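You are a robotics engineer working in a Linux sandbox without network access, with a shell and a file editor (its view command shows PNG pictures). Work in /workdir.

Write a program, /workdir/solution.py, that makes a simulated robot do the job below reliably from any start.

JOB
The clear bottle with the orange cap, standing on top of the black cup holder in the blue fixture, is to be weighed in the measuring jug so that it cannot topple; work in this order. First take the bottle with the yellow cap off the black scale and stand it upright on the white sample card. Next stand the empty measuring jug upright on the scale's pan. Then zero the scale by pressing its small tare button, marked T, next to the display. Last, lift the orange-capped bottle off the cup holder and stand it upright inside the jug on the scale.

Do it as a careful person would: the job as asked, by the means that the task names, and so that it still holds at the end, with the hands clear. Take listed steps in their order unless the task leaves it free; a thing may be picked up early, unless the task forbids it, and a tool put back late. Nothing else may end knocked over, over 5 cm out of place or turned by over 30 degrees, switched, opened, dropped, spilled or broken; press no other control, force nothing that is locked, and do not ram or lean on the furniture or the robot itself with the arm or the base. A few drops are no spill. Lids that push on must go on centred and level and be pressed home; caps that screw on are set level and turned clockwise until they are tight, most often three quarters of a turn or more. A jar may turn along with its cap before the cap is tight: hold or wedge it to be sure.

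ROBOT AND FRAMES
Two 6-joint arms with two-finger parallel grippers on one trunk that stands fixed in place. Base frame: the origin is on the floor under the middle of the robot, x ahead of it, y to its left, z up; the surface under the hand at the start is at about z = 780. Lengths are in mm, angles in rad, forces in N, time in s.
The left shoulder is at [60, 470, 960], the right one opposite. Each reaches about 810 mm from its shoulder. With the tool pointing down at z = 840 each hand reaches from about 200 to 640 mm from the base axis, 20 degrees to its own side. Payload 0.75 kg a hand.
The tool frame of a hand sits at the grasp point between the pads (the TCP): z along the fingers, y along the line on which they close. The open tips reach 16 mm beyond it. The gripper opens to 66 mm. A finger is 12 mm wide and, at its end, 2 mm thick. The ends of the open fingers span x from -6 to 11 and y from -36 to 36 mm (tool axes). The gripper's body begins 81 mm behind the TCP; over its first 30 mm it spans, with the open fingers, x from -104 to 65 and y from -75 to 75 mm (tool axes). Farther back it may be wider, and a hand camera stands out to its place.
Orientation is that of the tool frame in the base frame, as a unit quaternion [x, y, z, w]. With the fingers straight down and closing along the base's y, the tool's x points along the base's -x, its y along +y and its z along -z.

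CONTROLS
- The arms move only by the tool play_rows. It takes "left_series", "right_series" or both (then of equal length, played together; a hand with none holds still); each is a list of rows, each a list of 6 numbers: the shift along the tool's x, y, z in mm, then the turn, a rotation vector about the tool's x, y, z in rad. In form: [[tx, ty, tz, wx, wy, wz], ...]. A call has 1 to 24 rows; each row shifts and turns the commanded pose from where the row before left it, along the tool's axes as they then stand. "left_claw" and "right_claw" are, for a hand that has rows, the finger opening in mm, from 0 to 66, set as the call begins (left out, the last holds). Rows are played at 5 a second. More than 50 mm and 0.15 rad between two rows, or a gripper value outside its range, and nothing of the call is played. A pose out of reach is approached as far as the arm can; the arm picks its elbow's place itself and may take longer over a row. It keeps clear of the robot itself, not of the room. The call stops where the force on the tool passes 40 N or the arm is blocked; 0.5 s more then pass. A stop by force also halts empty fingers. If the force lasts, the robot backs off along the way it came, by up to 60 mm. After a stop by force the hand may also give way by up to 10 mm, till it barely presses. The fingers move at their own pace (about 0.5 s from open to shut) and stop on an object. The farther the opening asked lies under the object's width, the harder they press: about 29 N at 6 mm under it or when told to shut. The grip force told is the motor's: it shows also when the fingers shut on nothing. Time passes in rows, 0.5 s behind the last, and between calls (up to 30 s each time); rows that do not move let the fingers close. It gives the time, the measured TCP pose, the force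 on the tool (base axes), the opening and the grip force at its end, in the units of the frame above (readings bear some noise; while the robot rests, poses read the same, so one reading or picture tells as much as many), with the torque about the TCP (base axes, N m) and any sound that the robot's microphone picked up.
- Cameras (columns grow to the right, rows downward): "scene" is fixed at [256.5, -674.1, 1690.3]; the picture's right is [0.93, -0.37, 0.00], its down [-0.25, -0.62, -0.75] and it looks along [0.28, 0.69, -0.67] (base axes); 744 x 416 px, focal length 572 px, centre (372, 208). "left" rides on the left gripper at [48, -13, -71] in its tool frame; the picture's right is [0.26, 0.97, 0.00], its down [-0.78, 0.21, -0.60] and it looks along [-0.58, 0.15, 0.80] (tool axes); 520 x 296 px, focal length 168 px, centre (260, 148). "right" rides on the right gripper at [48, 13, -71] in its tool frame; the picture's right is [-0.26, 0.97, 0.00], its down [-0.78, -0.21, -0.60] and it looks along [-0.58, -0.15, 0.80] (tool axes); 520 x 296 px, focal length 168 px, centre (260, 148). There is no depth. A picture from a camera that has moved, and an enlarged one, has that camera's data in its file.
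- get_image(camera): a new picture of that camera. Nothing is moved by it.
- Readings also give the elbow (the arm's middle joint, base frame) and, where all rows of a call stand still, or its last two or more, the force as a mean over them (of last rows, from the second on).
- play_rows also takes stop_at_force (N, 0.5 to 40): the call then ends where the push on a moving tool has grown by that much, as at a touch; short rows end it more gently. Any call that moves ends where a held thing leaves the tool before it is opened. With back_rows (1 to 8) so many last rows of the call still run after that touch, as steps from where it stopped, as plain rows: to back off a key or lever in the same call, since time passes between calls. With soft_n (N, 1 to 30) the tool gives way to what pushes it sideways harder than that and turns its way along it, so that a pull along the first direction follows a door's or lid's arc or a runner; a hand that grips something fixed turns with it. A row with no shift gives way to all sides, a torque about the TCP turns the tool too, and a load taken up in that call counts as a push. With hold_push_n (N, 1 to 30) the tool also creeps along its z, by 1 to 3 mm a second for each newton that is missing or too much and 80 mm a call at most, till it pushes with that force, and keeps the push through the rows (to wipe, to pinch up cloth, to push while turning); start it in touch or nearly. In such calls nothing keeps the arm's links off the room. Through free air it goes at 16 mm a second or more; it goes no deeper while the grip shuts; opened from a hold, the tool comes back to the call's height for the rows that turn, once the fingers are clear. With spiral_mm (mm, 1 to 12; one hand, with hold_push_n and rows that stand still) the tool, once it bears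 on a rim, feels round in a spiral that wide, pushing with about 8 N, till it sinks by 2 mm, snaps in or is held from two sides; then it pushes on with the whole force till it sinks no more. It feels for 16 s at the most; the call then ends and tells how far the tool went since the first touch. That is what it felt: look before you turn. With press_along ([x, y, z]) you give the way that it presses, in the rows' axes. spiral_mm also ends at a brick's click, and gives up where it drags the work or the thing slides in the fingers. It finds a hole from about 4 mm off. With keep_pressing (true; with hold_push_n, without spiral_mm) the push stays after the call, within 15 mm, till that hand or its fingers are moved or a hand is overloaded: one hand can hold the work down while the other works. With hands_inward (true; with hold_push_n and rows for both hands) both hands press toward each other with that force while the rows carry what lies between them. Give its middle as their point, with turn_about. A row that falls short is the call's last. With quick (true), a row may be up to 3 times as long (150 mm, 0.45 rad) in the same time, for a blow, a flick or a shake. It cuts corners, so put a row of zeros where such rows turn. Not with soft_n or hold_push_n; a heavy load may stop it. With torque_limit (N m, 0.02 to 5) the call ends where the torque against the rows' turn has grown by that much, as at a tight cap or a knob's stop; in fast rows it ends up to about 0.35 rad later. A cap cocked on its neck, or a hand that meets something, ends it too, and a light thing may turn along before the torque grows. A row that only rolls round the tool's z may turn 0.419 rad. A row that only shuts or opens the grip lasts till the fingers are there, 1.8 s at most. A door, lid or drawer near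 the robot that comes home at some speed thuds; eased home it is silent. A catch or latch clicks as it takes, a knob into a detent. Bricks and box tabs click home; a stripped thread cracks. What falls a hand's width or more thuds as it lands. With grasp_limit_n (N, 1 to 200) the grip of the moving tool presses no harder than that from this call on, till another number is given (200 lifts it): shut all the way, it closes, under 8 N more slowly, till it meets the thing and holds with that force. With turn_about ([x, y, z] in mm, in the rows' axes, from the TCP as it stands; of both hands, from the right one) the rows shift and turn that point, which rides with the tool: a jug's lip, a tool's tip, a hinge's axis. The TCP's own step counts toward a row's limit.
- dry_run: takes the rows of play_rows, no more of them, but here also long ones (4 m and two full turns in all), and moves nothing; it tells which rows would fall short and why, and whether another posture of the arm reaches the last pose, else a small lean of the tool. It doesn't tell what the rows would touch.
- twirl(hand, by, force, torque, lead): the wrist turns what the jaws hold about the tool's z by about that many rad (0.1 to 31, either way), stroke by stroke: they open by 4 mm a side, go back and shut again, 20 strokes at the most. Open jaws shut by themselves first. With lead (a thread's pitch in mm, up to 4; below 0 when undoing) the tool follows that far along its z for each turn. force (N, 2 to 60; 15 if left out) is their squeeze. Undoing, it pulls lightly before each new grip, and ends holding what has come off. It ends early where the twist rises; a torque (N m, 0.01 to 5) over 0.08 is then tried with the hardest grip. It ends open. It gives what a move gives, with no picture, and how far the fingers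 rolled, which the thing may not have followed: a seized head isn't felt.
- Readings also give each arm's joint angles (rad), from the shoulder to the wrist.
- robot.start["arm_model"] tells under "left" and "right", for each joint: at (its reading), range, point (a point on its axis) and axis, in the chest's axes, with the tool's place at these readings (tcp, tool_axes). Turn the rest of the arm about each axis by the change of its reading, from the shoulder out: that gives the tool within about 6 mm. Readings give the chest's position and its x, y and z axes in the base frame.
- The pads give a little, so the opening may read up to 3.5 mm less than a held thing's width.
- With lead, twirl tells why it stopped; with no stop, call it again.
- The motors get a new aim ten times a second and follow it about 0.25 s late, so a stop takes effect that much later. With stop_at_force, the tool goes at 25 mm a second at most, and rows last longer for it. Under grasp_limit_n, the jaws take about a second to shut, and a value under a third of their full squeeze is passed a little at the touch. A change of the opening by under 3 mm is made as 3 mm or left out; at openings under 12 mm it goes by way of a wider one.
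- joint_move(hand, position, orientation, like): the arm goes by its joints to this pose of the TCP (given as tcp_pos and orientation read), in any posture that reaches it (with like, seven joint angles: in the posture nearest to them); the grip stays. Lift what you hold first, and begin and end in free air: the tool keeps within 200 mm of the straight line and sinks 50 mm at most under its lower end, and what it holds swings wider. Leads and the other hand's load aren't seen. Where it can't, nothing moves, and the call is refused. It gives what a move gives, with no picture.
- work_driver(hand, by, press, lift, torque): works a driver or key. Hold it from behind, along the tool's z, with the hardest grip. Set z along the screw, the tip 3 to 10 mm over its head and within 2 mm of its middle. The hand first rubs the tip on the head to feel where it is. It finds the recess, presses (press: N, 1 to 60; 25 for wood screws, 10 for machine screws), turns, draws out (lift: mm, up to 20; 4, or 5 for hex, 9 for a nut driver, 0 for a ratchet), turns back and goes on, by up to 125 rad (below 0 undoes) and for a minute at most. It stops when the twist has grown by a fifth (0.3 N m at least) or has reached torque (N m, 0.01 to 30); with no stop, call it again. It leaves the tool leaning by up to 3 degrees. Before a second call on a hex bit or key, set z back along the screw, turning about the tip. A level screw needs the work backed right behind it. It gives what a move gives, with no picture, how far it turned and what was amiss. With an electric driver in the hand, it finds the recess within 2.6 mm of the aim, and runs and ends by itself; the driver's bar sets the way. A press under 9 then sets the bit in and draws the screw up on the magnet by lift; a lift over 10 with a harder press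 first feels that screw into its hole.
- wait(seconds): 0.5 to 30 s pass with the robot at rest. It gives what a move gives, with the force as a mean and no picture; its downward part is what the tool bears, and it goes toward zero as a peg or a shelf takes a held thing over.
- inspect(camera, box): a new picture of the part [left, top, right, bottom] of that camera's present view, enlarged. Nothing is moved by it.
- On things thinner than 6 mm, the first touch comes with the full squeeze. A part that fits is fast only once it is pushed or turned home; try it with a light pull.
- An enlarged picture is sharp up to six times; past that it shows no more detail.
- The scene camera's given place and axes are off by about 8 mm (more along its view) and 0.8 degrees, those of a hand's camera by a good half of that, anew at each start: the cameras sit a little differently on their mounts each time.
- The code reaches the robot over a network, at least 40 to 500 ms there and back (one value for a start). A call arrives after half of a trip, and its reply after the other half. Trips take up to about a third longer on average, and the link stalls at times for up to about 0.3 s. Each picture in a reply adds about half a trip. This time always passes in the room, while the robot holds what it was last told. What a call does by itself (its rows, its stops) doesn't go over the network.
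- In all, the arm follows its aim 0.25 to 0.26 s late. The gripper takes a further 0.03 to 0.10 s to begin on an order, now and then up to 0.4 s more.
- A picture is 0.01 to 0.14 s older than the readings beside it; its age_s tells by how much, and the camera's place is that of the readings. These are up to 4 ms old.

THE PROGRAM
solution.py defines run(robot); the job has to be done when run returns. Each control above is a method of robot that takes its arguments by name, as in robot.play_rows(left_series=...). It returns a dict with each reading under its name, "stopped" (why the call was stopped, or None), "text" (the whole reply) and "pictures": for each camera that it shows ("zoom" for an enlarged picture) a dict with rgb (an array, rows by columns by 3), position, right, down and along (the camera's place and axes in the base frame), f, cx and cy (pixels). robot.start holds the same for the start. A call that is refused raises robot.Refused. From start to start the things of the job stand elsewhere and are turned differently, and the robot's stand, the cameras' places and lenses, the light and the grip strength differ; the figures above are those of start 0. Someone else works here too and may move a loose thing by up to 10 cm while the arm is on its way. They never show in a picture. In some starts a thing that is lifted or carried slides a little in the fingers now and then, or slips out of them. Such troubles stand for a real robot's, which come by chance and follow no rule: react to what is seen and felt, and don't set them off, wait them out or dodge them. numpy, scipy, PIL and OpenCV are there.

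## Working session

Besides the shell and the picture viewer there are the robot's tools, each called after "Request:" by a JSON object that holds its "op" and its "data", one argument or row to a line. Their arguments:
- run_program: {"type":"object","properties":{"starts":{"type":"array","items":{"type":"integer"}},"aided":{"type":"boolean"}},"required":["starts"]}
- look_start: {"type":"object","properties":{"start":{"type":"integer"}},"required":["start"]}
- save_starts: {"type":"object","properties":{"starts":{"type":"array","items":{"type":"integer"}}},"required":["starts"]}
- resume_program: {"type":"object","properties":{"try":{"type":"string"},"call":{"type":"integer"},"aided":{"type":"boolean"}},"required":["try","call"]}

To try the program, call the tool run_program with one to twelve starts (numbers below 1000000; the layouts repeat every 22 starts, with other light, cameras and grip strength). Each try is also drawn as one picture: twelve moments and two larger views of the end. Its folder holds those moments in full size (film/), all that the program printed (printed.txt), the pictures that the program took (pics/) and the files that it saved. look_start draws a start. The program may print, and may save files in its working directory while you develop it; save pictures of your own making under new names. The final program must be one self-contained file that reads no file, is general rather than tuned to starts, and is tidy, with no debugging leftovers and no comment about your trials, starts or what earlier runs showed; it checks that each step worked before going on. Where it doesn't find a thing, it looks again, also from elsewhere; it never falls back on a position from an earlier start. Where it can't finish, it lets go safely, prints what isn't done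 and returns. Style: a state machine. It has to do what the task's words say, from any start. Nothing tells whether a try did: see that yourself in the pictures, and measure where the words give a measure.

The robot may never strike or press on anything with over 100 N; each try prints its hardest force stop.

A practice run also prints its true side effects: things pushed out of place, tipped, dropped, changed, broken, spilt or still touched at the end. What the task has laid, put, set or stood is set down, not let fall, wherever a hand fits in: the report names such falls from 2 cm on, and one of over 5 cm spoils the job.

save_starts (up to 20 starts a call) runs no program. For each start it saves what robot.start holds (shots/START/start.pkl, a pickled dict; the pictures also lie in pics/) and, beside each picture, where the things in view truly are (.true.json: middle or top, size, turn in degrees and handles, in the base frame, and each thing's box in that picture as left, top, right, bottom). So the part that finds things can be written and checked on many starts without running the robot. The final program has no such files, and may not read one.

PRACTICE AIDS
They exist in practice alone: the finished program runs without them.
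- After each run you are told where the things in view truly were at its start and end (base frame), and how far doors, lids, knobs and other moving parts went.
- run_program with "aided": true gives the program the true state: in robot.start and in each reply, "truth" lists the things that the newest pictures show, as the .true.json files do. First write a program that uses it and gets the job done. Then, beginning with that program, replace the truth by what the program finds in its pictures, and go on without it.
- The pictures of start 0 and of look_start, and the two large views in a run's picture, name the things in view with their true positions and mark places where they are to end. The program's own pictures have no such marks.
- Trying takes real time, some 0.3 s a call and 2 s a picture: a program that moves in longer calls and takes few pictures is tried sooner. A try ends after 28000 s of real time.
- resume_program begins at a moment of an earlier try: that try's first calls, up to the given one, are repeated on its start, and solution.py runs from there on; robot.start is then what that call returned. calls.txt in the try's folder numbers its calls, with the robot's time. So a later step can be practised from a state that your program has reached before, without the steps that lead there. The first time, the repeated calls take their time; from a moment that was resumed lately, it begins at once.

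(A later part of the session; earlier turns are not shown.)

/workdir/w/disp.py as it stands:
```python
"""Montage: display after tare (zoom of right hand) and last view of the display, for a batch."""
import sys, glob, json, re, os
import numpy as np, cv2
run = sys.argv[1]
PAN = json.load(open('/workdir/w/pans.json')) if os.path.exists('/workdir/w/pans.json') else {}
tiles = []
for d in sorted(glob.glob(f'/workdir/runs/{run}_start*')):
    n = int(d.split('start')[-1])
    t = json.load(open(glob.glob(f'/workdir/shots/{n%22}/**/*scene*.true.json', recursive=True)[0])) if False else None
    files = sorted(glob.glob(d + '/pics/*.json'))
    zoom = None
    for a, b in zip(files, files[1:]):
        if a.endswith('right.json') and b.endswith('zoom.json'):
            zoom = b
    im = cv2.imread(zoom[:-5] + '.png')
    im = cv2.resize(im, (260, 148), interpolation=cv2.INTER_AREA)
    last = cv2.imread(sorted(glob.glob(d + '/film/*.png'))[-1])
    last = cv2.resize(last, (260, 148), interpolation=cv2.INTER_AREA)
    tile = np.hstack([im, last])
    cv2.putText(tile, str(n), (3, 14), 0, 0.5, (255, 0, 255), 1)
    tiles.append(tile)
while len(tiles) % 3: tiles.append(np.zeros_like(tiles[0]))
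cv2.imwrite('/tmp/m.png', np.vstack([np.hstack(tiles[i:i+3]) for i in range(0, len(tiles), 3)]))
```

Request:
{"op": "run_program", "data": {
  "starts": [212,213,214,215,216,217,218,219,220,221],
  "aided": false
}}

```text
start 212: the program ran to its end; ended at 380 s after 235 calls; force stops 0; side effects: none; picture: runs/031_start212/film.png
truly, at the start (base frame, mm): spare bottle with the yellow cap middle [398.0, -81.0, 893.0], turned -90.0 degrees; test card top [640.0, 300.0, 782.0], turned 56.0 degrees; measuring jug middle [389.0, 167.0, 852.0], turned -169.0 degrees; bench scale pan top [398.0, -81.0, 798.0], turned -90.0 degrees; plastic bottle middle [749.0, -258.0, 1111.0], turned 41.0 degrees; bottle cap middle [650.0, 609.0, 1000.0], turned -60.0 degrees; clamp lever middle [624.0, -295.0, 954.0], turned to 0.0 degrees (shut 0.0, open 75.0); hex key middle [520.0, -510.0, 782.0], turned -70.0 degrees; bottle cap middle [398.0, -81.0, 983.0], turned -90.0 degrees; front hold-down finger middle [696.0, -320.0, 1019.0], turned to 0.0 degrees (shut 0.0, open 80.0)
truly, at the end (base frame, mm): spare bottle with the yellow cap middle [645.0, 298.0, 878.0], turned -49.0 degrees; test card top [640.0, 300.0, 782.0], turned 56.0 degrees; measuring jug middle [390.0, -63.0, 870.0], turned 120.0 degrees; bench scale tare button middle [294.0, -136.0, 799.0], slid to -0.0 (shut 0.0, open 2.0); plastic bottle middle [399.0, -77.0, 897.0], turned 73.0 degrees; hex key middle [520.0, -510.0, 782.0], turned -70.0 degrees; spanner middle [505.0, -720.0, 784.0], turned -96.0 degrees
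truly, parts that move: clamp lever turns from 0 (shut) to 75 (open) degrees: 0 at the start, 0 to 0 on the way, 0 at the end; front hold-down finger turns from 0 (shut) to 80 (open) degrees: 0 at the start, 0 to 0 on the way, 0 at the end; bench scale tare button slides from 0 (shut) to 2 (open) mm: -0 at the start, -0 to 2 on the way, -0 at the end; black star knob turns from 0 (shut) to 270 (open) degrees: 0 at the start, 0 to 0 on the way, 0 at the end; brass thumb screw turns from 0 (shut) to 360 (open) degrees: 0 at the start, 0 to 0 on the way, 0 at the end; front probe tip slides from 0 (shut) to 4 (open) mm: 3.2 at the start, 3.2 to 3.4 on the way, 3.4 at the end; rear hold-down finger turns from 0 (shut) to 80 (open) degrees: -0 at the start, -0 to -0 on the way, -0 at the end
The job is done.

start 213: the program ran to its end; ended at 381 s after 234 calls; force stops 0; side effects: none; picture: runs/031_start213/film.png
truly, at the start (base frame, mm): spare bottle with the yellow cap middle [398.0, -96.0, 893.0], turned -90.0 degrees; test card top [665.0, 262.0, 782.0], turned 111.0 degrees; measuring jug middle [425.0, 236.0, 852.0], turned 81.0 degrees; bench scale pan top [398.0, -96.0, 798.0], turned -90.0 degrees; bench scale tare button middle [294.0, -151.0, 799.0], slid to -0.0 (shut 0.0, open 2.0); plastic bottle middle [742.0, -262.0, 1111.0], turned -74.0 degrees; bottle cap middle [650.0, 594.0, 1000.0], turned -60.0 degrees; clamp lever middle [624.0, -295.0, 954.0], turned to 0.0 degrees (shut 0.0, open 75.0); bottle cap middle [398.0, -96.0, 983.0], turned -90.0 degrees; hex key middle [520.0, -510.0, 782.0], turned -70.0 degrees; front hold-down finger middle [696.0, -320.0, 1019.0], turned to 0.0 degrees (shut 0.0, open 80.0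)
truly, at the end (base frame, mm): spare bottle with the yellow cap middle [665.0, 262.0, 878.0], turned -47.0 degrees; test card top [665.0, 262.0, 782.0], turned 111.0 degrees; measuring jug middle [391.0, -87.0, 870.0], turned 110.0 degrees; bench scale tare button middle [294.0, -151.0, 799.0], slid to -0.0 (shut 0.0, open 2.0); plastic bottle middle [405.0, -94.0, 897.0], turned -43.0 degrees; hex key middle [520.0, -510.0, 782.0], turned -70.0 degrees; spanner middle [505.0, -720.0, 784.0], turned -96.0 degrees
truly, parts that move: bench scale tare button slides from 0 (shut) to 2 (open) mm: -0 at the start, -0 to 2 on the way, -0 at the end; clamp lever turns from 0 (shut) to 75 (open) degrees: 0 at the start, 0 to 0 on the way, 0 at the end; front hold-down finger turns from 0 (shut) to 80 (open) degrees: 0 at the start, 0 to 0 on the way, 0 at the end; brass thumb screw turns from 0 (shut) to 360 (open) degrees: 0 at the start, 0 to 0 on the way, 0 at the end; black star knob turns from 0 (shut) to 270 (open) degrees: 0 at the start, 0 to 0 on the way, 0 at the end; front probe tip slides from 0 (shut) to 4 (open) mm: 3.3 at the start, 3.3 to 3.4 on the way, 3.4 at the end; rear hold-down finger turns from 0 (shut) to 80 (open) degrees: -0 at the start, -0 to -0 on the way, -0 at the end; rear steel lock screw turns from 0 (shut) to 180 (open) degrees: 0 at the start, 0 to 0 on the way, 0 at the end
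The job is done.

start 214: the program ran to its end; ended at 303 s after 214 calls; force stops 0; side effects: none; picture: runs/031_start214/film.png
truly, at the start (base frame, mm): spare bottle with the yellow cap middle [398.0, 70.0, 893.0], turned -90.0 degrees; test card top [648.0, 290.0, 782.0], turned -93.0 degrees; measuring jug middle [362.0, 261.0, 852.0], turned 157.0 degrees; bench scale pan top [398.0, 70.0, 798.0], turned -90.0 degrees; bench scale tare button middle [294.0, 15.0, 799.0], slid to -0.0 (shut 0.0, open 2.0); plastic bottle middle [735.0, -239.0, 1111.0], turned 68.0 degrees; jug top [375.0, 255.0, 784.0], turned 157.0 degrees; bottle cap middle [398.0, 70.0, 983.0], turned -90.0 degrees; hex key middle [520.0, -460.0, 782.0], turned -70.0 degrees; clamp lever middle [624.0, -245.0, 954.0], turned to 0.0 degrees (shut 0.0, open 75.0)
truly, at the end (base frame, mm): spare bottle with the yellow cap middle [650.0, 291.0, 878.0], turned -57.0 degrees; test card top [648.0, 290.0, 782.0], turned -93.0 degrees; measuring jug middle [391.0, 85.0, 870.0], turned 116.0 degrees; bench scale pan top [398.0, 70.0, 798.0], turned -90.0 degrees; bench scale tare button middle [294.0, 15.0, 799.0], slid to -0.0 (shut 0.0, open 2.0); plastic bottle middle [395.0, 82.0, 897.0], turned 114.0 degrees; jug top [398.0, 72.0, 802.0], turned 116.0 degrees; bottle cap middle [650.0, 760.0, 1000.0], turned -60.0 degrees; spanner middle [505.0, -670.0, 784.0], turned -96.0 degrees
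truly, parts that move: bench scale tare button slides from 0 (shut) to 2 (open) mm: -0 at the start, -0 to 2 on the way, -0 at the end; clamp lever turns from 0 (shut) to 75 (open) degrees: 0 at the start, 0 to 0 on the way, 0 at the end; front hold-down finger turns from 0 (shut) to 80 (open) degrees: 0 at the start, 0 to 0 on the way, 0 at the end; brass thumb screw turns from 0 (shut) to 360 (open) degrees: 0 at the start, 0 to 0 on the way, 0 at the end; front probe tip slides from 0 (shut) to 4 (open) mm: 3.2 at the start, 3.2 to 3.4 on the way, 3.4 at the end; black star knob turns from 0 (shut) to 270 (open) degrees: 0 at the start, 0 to 0 on the way, 0 at the end; rear hold-down finger turns from 0 (shut) to 80 (open) degrees: -0 at the start, -0 to -0 on the way, -0 at the end; rear steel lock screw turns from 0 (shut) to 180 (open) degrees: 0 at the start, 0 to 0 on the way, 0 at the end
The job is done.

start 215: the program ran to its end; ended at 355 s after 255 calls; force stops 0; side effects: none; picture: runs/031_start215/film.png
truly, at the start (base frame, mm): spare bottle with the yellow cap middle [398.0, -312.0, 893.0], turned -90.0 degrees; test card top [571.0, 70.0, 782.0], turned 114.0 degrees; measuring jug middle [287.0, -54.0, 852.0], turned -177.0 degrees; bench scale pan top [398.0, -312.0, 798.0], turned -90.0 degrees; bench scale tare button middle [294.0, -367.0, 799.0], slid to -0.0 (shut 0.0, open 2.0); plastic bottle middle [768.0, -315.0, 1111.0], turned 102.0 degrees; bottle cap middle [398.0, -312.0, 983.0], turned -90.0 degrees; bottle cap middle [650.0, 378.0, 1000.0], turned -60.0 degrees; clamp lever middle [624.0, -295.0, 954.0], turned to 0.0 degrees (shut 0.0, open 75.0); sample bottle two middle [610.0, 498.0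, 875.0], turned -98.0 degrees; bench scale middle [380.0, -312.0, 789.0], turned -90.0 degrees; sample bottle one middle [610.0, 608.0, 875.0], turned -80.0 degrees
truly, at the end (base frame, mm): spare bottle with the yellow cap middle [570.0, 72.0, 878.0], turned -68.0 degrees; test card top [571.0, 70.0, 782.0], turned 114.0 degrees; measuring jug middle [386.0, -297.0, 870.0], turned 126.0 degrees; bench scale pan top [398.0, -312.0, 798.0], turned -90.0 degrees; bench scale tare button middle [294.0, -367.0, 799.0], slid to -0.0 (shut 0.0, open 2.0); plastic bottle middle [399.0, -309.0, 897.0], turned 115.0 degrees; jug top [395.0, -309.0, 802.0], turned 126.0 degrees; bottle cap middle [399.0, -309.0, 987.0], turned 115.0 degrees; hex key middle [520.0, -510.0, 782.0], turned -70.0 degrees; sample bottle one middle [610.0, 608.0, 875.0], turned -80.0 degrees; sample bottle two middle [610.0, 498.0, 875.0], turned -98.0 degrees; bench scale middle [380.0, -312.0, 789.0], turned -90.0 degrees; bottle cap middle [650.0, 378.0, 1000.0], turned -60.0 degrees; spanner middle [505.0, -720.0, 784.0], turned -96.0 degrees
truly, parts that move: bench scale tare button slides from 0 (shut) to 2 (open) mm: -0 at the start, -0 to 2 on the way, -0 at the end; clamp lever turns from 0 (shut) to 75 (open) degrees: 0 at the start, 0 to 0 on the way, 0 at the end; front hold-down finger turns from 0 (shut) to 80 (open) degrees: 0 at the start, 0 to 0 on the way, 0 at the end; black star knob turns from 0 (shut) to 270 (open) degrees: 0 at the start, 0 to 0 on the way, 0 at the end; brass thumb screw turns from 0 (shut) to 360 (open) degrees: 0 at the start, 0 to 0 on the way, 0 at the end; front probe tip slides from 0 (shut) to 4 (open) mm: 3.2 at the start, 3.2 to 3.2 on the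 way, 3.2 at the end; rear hold-down finger turns from 0 (shut) to 80 (open) degrees: -0 at the start, -0 to -0 on the way, -0 at the end
The job is done.

start 216: the program ran to its end; ended at 346 s after 269 calls; force stops 0; side effects: none; picture: runs/031_start216/film.png
truly, at the start (base frame, mm): spare bottle with the yellow cap middle [398.0, -202.0, 893.0], turned -90.0 degrees; test card top [582.0, 239.0, 782.0], turned -8.0 degrees; measuring jug middle [375.0, 41.0, 852.0], turned -168.0 degrees; bench scale pan top [398.0, -202.0, 798.0], turned -90.0 degrees; bench scale tare button middle [294.0, -257.0, 799.0], slid to -0.0 (shut 0.0, open 2.0); plastic bottle middle [744.0, -256.0, 1111.0], turned -106.0 degrees; jug top [389.0, 44.0, 784.0], turned -168.0 degrees; bottle cap middle [398.0, -202.0, 983.0], turned -90.0 degrees; bottle cap middle [650.0, 488.0, 1000.0], turned -60.0 degrees; clamp lever middle [624.0, -295.0, 954.0], turned to 0.0 degrees (shut 0.0, open 75.0); bench scale middle [380.0, -202.0, 789.0], turned -90.0 degrees; tall bottle middle [650.0, 488.0, 893.0], turned -60.0 degrees; sample bottle two middle [610.0, 608.0, 875.0], turned -98.0 degrees
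truly, at the end (base frame, mm): spare bottle with the yellow cap middle [583.0, 239.0, 878.0], turned -50.0 degrees; measuring jug middle [394.0, -185.0, 870.0], turned 110.0 degrees; plastic bottle middle [401.0, -200.0, 897.0], turned -84.0 degrees; bottle cap middle [401.0, -200.0, 987.0], turned -84.0 degrees; hex key middle [520.0, -510.0, 782.0], turned -70.0 degrees; spanner middle [505.0, -720.0, 784.0], turned -96.0 degrees
truly, parts that move: bench scale tare button slides from 0 (shut) to 2 (open) mm: -0 at the start, -0 to 2 on the way, -0 at the end; clamp lever turns from 0 (shut) to 75 (open) degrees: 0 at the start, 0 to 0 on the way, 0 at the end; brass thumb screw turns from 0 (shut) to 360 (open) degrees: 0 at the start, 0 to 0 on the way, 0 at the end; black star knob turns from 0 (shut) to 270 (open) degrees: 0 at the start, 0 to 0 on the way, 0 at the end; front probe tip slides from 0 (shut) to 4 (open) mm: 3.2 at the start, 3.2 to 3.4 on the way, 3.4 at the end; front hold-down finger turns from 0 (shut) to 80 (open) degrees: 0 at the start, 0 to 0 on the way, 0 at the end; left probe tip slides from 0 (shut) to 4 (open) mm: 3 at the start, 3 to 3 on the way, 3 at the end; rear hold-down finger turns from 0 (shut) to 80 (open) degrees: -0 at the start, -0 to -0 on the way, -0 at the end
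The job is done.

start 217: the program ran to its end; ended at 301 s after 234 calls; force stops 0; side effects: none; picture: runs/031_start217/film.png
truly, at the start (base frame, mm): spare bottle with the yellow cap middle [398.0, -244.0, 893.0], turned -90.0 degrees; test card top [554.0, 42.0, 782.0], turned -27.0 degrees; measuring jug middle [357.0, 30.0, 852.0], turned 140.0 degrees; bench scale pan top [398.0, -244.0, 798.0], turned -90.0 degrees; bench scale tare button middle [294.0, -299.0, 799.0], slid to -0.0 (shut 0.0, open 2.0); plastic bottle middle [761.0, -350.0, 1111.0], turned 144.0 degrees; bottle cap middle [398.0, -244.0, 983.0], turned -90.0 degrees; bottle cap middle [650.0, 446.0, 1000.0], turned -60.0 degrees; sample bottle two middle [610.0, 566.0, 875.0], turned -98.0 degrees; bench scale middle [380.0, -244.0, 789.0], turned -90.0 degrees; clamp lever middle [624.0, -295.0, 954.0], turned to 0.0 degrees (shut 0.0, open 75.0); tall bottle middle [650.0, 446.0, 893.0], turned -60.0 degrees
truly, at the end (base frame, mm): spare bottle with the yellow cap middle [557.0, 43.0, 878.0], turned -78.0 degrees; test card top [554.0, 42.0, 782.0], turned -27.0 degrees; measuring jug middle [399.0, -226.0, 870.0], turned 89.0 degrees; bench scale pan top [398.0, -244.0, 798.0], turned -90.0 degrees; plastic bottle middle [399.0, -242.0, 897.0], turned 168.0 degrees; jug top [399.0, -241.0, 802.0], turned 89.0 degrees; bottle cap middle [399.0, -242.0, 987.0], turned 168.0 degrees; hex key middle [520.0, -510.0, 782.0], turned -70.0 degrees; bottle cap middle [650.0, 446.0, 1000.0], turned -60.0 degrees; sample bottle two middle [610.0, 566.0, 875.0], turned -98.0 degrees; spanner middle [505.0, -720.0, 784.0], turned -96.0 degrees
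truly, parts that move: bench scale tare button slides from 0 (shut) to 2 (open) mm: -0 at the start, -0 to 2 on the way, -0 at the end; clamp lever turns from 0 (shut) to 75 (open) degrees: 0 at the start, 0 to 0 on the way, 0 at the end; brass thumb screw turns from 0 (shut) to 360 (open) degrees: 0 at the start, 0 to 0 on the way, 0 at the end; black star knob turns from 0 (shut) to 270 (open) degrees: 0 at the start, 0 to 0 on the way, 0 at the end; front hold-down finger turns from 0 (shut) to 80 (open) degrees: 0 at the start, 0 to 0 on the way, 0 at the end; front probe tip slides from 0 (shut) to 4 (open) mm: 3.3 at the start, 3.3 to 3.4 on the way, 3.4 at the end; left probe tip slides from 0 (shut) to 4 (open) mm: 3 at the start, 2.9 to 3 on the way, 2.9 at the end; rear hold-down finger turns from 0 (shut) to 80 (open) degrees: -0 at the start, -0 to -0 on the way, -0 at the end
The job is done.

start 218: the program ran to its end; ended at 394 s after 257 calls; force stops 0; side effects: none; picture: runs/031_start218/film.png
truly, at the start (base frame, mm): spare bottle with the yellow cap middle [311.0, -180.0, 893.0], turned -90.0 degrees; test card top [657.0, 111.0, 782.0], turned -11.0 degrees; measuring jug middle [351.0, 148.0, 852.0], turned -139.0 degrees; bench scale pan top [311.0, -180.0, 798.0], turned -90.0 degrees; plastic bottle middle [775.0, -351.0, 1111.0], turned 41.0 degrees; bottle cap middle [563.0, 510.0, 1000.0], turned -60.0 degrees; bottle cap middle [311.0, -180.0, 983.0], turned -90.0 degrees; tall bottle middle [563.0, 510.0, 893.0], turned -60.0 degrees; clamp lever middle [624.0, -345.0, 954.0], turned to 0.0 degrees (shut 0.0, open 75.0); sample bottle two middle [523.0, 630.0, 875.0], turned -98.0 degrees; front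 hold-down finger middle [696.0, -370.0, 1019.0], turned to 0.0 degrees (shut 0.0, open 80.0); black star knob middle [669.0, -326.0, 960.0], turned to 0.0 degrees (shut 0.0, open 270.0); hex key middle [520.0, -560.0, 782.0], turned -70.0 degrees
truly, at the end (base frame, mm): spare bottle with the yellow cap middle [659.0, 113.0, 878.0], turned -52.0 degrees; test card top [657.0, 111.0, 782.0], turned -11.0 degrees; measuring jug middle [302.0, -173.0, 870.0], turned 126.0 degrees; bench scale tare button middle [207.0, -235.0, 799.0], slid to -0.0 (shut 0.0, open 2.0); plastic bottle middle [308.0, -188.0, 897.0], turned 80.0 degrees; bottle cap middle [308.0, -188.0, 987.0], turned 80.0 degrees; hex key middle [520.0, -560.0, 782.0], turned -70.0 degrees
truly, parts that move: clamp lever turns from 0 (shut) to 75 (open) degrees: 0 at the start, 0 to 0 on the way, 0 at the end; front hold-down finger turns from 0 (shut) to 80 (open) degrees: 0 at the start, 0 to 0 on the way, 0 at the end; black star knob turns from 0 (shut) to 270 (open) degrees: 0 at the start, 0 to 0 on the way, 0 at the end; bench scale tare button slides from 0 (shut) to 2 (open) mm: -0 at the start, -0 to 2 on the way, -0 at the end; brass thumb screw turns from 0 (shut) to 360 (open) degrees: 0 at the start, 0 to 0 on the way, 0 at the end; front probe tip slides from 0 (shut) to 4 (open) mm: 3.3 at the start, 3.3 to 3.4 on the way, 3.4 at the end; left probe tip slides from 0 (shut) to 4 (open) mm: 3 at the start, 3 to 3 on the way, 3 at the end; rear hold-down finger turns from 0 (shut) to 80 (open) degrees: -0 at the start, -0 to -0 on the way, -0 at the end
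The job is done.

start 219: the program ran to its end; ended at 300 s after 219 calls; force stops 0; side effects: none; picture: runs/031_start219/film.png
truly, at the start (base frame, mm): spare bottle with the yellow cap middle [398.0, -23.0, 893.0], turned -90.0 degrees; test card top [569.0, 169.0, 782.0], turned -165.0 degrees; measuring jug middle [360.0, 305.0, 852.0], turned -27.0 degrees; bench scale pan top [398.0, -23.0, 798.0], turned -90.0 degrees; plastic bottle middle [767.0, -274.0, 1111.0], turned -121.0 degrees; jug top [347.0, 312.0, 784.0], turned -27.0 degrees; clamp lever middle [624.0, -295.0, 954.0], turned to 0.0 degrees (shut 0.0, open 75.0); bottle cap middle [650.0, 667.0, 1000.0], turned -60.0 degrees; hex key middle [520.0, -510.0, 782.0], turned -70.0 degrees; front hold-down finger middle [696.0, -320.0, 1019.0], turned to 0.0 degrees (shut 0.0, open 80.0)
truly, at the end (base frame, mm): spare bottle with the yellow cap middle [568.0, 168.0, 878.0], turned -65.0 degrees; measuring jug middle [411.0, -35.0, 870.0], turned -49.0 degrees; plastic bottle middle [401.0, -25.0, 897.0], turned -84.0 degrees; hex key middle [520.0, -510.0, 782.0], turned -70.0 degrees; spanner middle [505.0, -720.0, 784.0], turned -96.0 degrees
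truly, parts that move: clamp lever turns from 0 (shut) to 75 (open) degrees: 0 at the start, 0 to 0 on the way, 0 at the end; front hold-down finger turns from 0 (shut) to 80 (open) degrees: 0 at the start, 0 to 0 on the way, 0 at the end; bench scale tare button slides from 0 (shut) to 2 (open) mm: -0 at the start, -0 to 2 on the way, -0 at the end; black star knob turns from 0 (shut) to 270 (open) degrees: 0 at the start, 0 to 0 on the way, 0 at the end; brass thumb screw turns from 0 (shut) to 360 (open) degrees: 0 at the start, 0 to 0 on the way, 0 at the end; rear hold-down finger turns from 0 (shut) to 80 (open) degrees: -0 at the start, -0 to -0 on the way, -0 at the end
The job is done.

start 220: the program ran to its end; ended at 307 s after 228 calls; force stops 0; side effects: none; picture: runs/031_start220/film.png
truly, at the start (base frame, mm): spare bottle with the yellow cap middle [398.0, 43.0, 893.0], turned -90.0 degrees; test card top [629.0, 194.0, 782.0], turned -140.0 degrees; measuring jug middle [388.0, 384.0, 852.0], turned 108.0 degrees; bench scale pan top [398.0, 43.0, 798.0], turned -90.0 degrees; bench scale tare button middle [294.0, -12.0, 799.0], slid to -0.0 (shut 0.0, open 2.0); plastic bottle middle [740.0, -281.0, 1111.0], turned 44.0 degrees; bottle cap middle [398.0, 43.0, 983.0], turned -90.0 degrees; clamp lever middle [624.0, -295.0, 954.0], turned to 0.0 degrees (shut 0.0, open 75.0); hex key middle [520.0, -510.0, 782.0], turned -70.0 degrees; front hold-down finger middle [696.0, -320.0, 1019.0], turned to 0.0 degrees (shut 0.0, open 80.0)
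truly, at the end (base frame, mm): spare bottle with the yellow cap middle [630.0, 191.0, 878.0], turned -66.0 degrees; test card top [629.0, 194.0, 782.0], turned -140.0 degrees; measuring jug middle [394.0, 46.0, 870.0], turned 112.0 degrees; bench scale tare button middle [294.0, -12.0, 799.0], slid to -0.0 (shut 0.0, open 2.0); plastic bottle middle [402.0, 35.0, 897.0], turned 85.0 degrees; jug top [400.0, 33.0, 802.0], turned 112.0 degrees; hex key middle [520.0, -510.0, 782.0], turned -70.0 degrees; bottle cap middle [650.0, 733.0, 1000.0], turned -60.0 degrees; spanner middle [505.0, -720.0, 784.0], turned -96.0 degrees
truly, parts that move: bench scale tare button slides from 0 (shut) to 2 (open) mm: -0 at the start, -0 to 2 on the way, -0 at the end; clamp lever turns from 0 (shut) to 75 (open) degrees: 0 at the start, 0 to 0 on the way, 0 at the end; front hold-down finger turns from 0 (shut) to 80 (open) degrees: 0 at the start, 0 to 0 on the way, 0 at the end; brass thumb screw turns from 0 (shut) to 360 (open) degrees: 0 at the start, 0 to 0 on the way, 0 at the end; black star knob turns from 0 (shut) to 270 (open) degrees: 0 at the start, 0 to 0 on the way, 0 at the end; left probe tip slides from 0 (shut) to 4 (open) mm: 3 at the start, 3 to 3 on the way, 3 at the end; front probe tip slides from 0 (shut) to 4 (open) mm: 3.2 at the start, 3.2 to 3.2 on the way, 3.2 at the end
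The job is done.

start 221: the program ran to its end; ended at 472 s after 274 calls; force stops 0; side effects: none; picture: runs/031_start221/film.png
truly, at the start (base frame, mm): spare bottle with the yellow cap middle [398.0, -79.0, 893.0], turned -90.0 degrees; test card top [702.0, 154.0, 782.0], turned 50.0 degrees; measuring jug middle [404.0, 172.0, 852.0], turned -23.0 degrees; bench scale pan top [398.0, -79.0, 798.0], turned -90.0 degrees; bench scale tare button middle [294.0, -134.0, 799.0], slid to -0.0 (shut 0.0, open 2.0); plastic bottle middle [749.0, -339.0, 1111.0], turned -122.0 degrees; clamp lever middle [624.0, -345.0, 954.0], turned to 0.0 degrees (shut 0.0, open 75.0); bottle cap middle [650.0, 611.0, 1000.0], turned -60.0 degrees; front hold-down finger middle [696.0, -370.0, 1019.0], turned to 0.0 degrees (shut 0.0, open 80.0); bottle cap middle [398.0, -79.0, 983.0], turned -90.0 degrees; black star knob middle [669.0, -326.0, 960.0], turned to 0.0 degrees (shut 0.0, open 270.0); hex key middle [520.0, -560.0, 782.0], turned -70.0 degrees
truly, at the end (base frame, mm): spare bottle with the yellow cap middle [701.0, 152.0, 878.0], turned -57.0 degrees; test card top [702.0, 154.0, 782.0], turned 50.0 degrees; measuring jug middle [399.0, -92.0, 870.0], turned -67.0 degrees; bench scale tare button middle [294.0, -134.0, 799.0], slid to -0.0 (shut 0.0, open 2.0); plastic bottle middle [395.0, -81.0, 897.0], turned -85.0 degrees; bottle cap middle [650.0, 611.0, 1000.0], turned -60.0 degrees; hex key middle [520.0, -560.0, 782.0], turned -70.0 degrees; tall bottle middle [650.0, 611.0, 893.0], turned -60.0 degrees; clamp lever middle [624.0, -345.0, 954.0], turned to 0.0 degrees (shut 0.0, open 75.0); sample bottle two middle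 [610.0, 731.0, 875.0], turned -98.0 degrees
truly, parts that move: bench scale tare button slides from 0 (shut) to 2 (open) mm: -0 at the start, -0 to 2 on the way, -0 at the end; clamp lever turns from 0 (shut) to 75 (open) degrees: 0 at the start, 0 to 0 on the way, 0 at the end; front hold-down finger turns from 0 (shut) to 80 (open) degrees: 0 at the start, 0 to 0 on the way, 0 at the end; black star knob turns from 0 (shut) to 270 (open) degrees: 0 at the start, 0 to 0 on the way, 0 at the end; brass thumb screw turns from 0 (shut) to 360 (open) degrees: 0 at the start, 0 to 0 on the way, 0 at the end; front probe tip slides from 0 (shut) to 4 (open) mm: 3.2 at the start, 3.2 to 3.2 on the way, 3.2 at the end; rear hold-down finger turns from 0 (shut) to 80 (open) degrees: -0 at the start, -0 to -0 on the way, -0 at the end
The job is done.
```

```bash
cd /workdir && python3 w/disp.py 031 && cmp solution.py /tmp/solution_final_v22.py && cmp solution.py runs/031_start221/solution.py && echo same
```

```text
same
```

View /tmp/m.png

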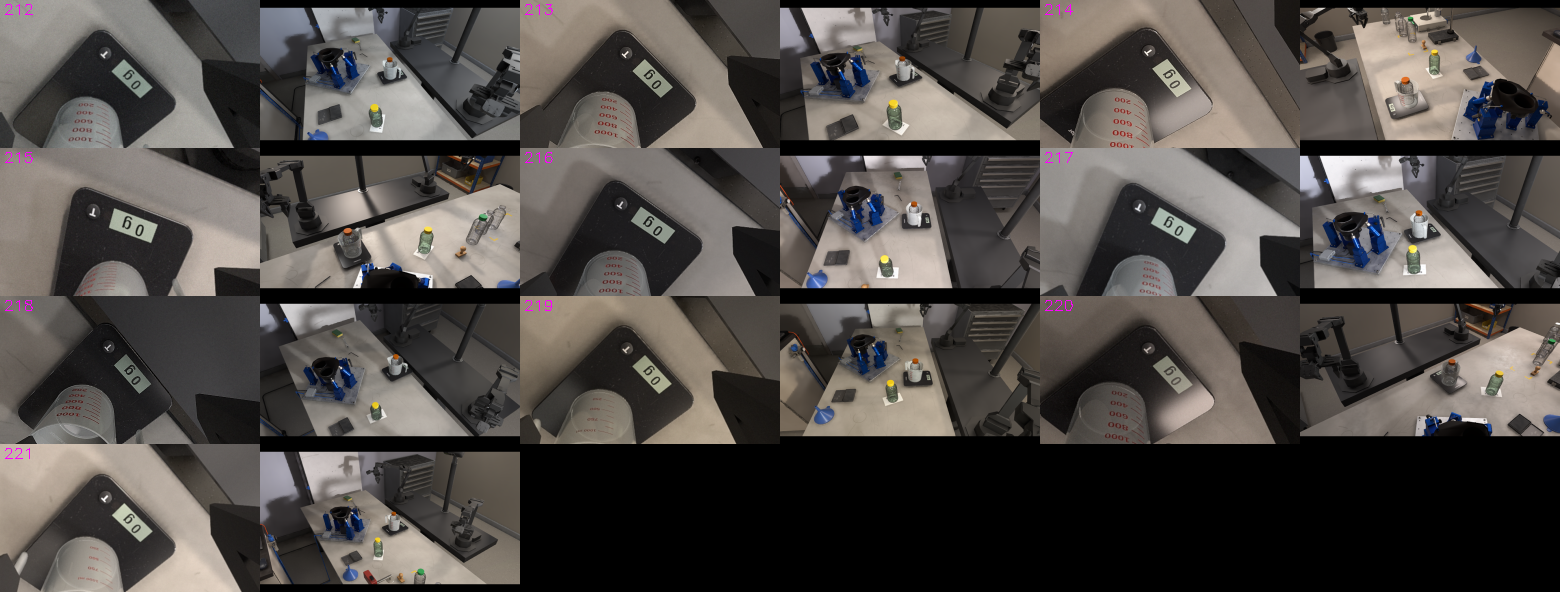

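View /workdir/runs/031_start221/film.png

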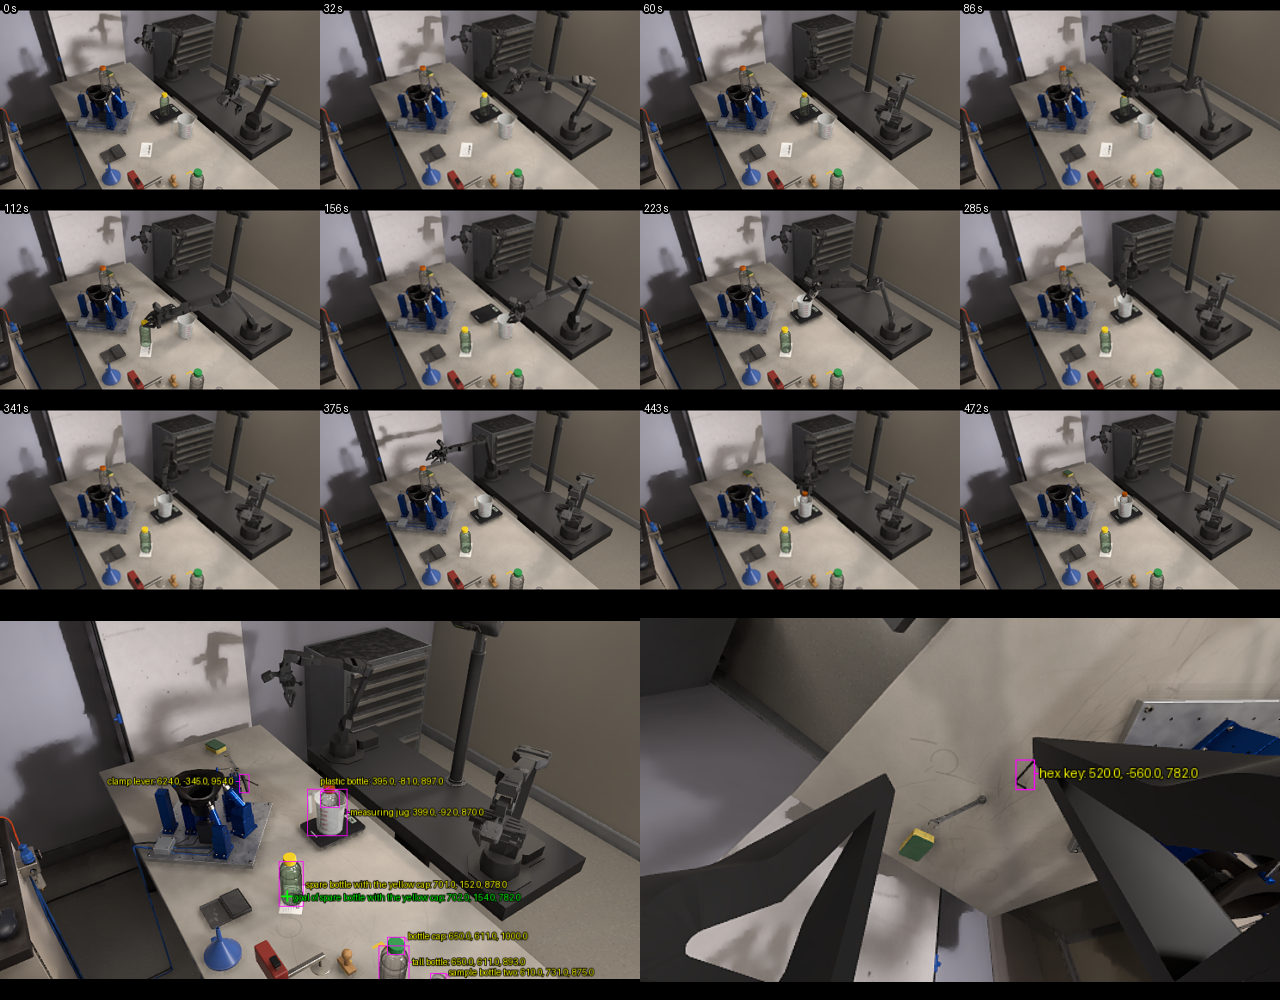

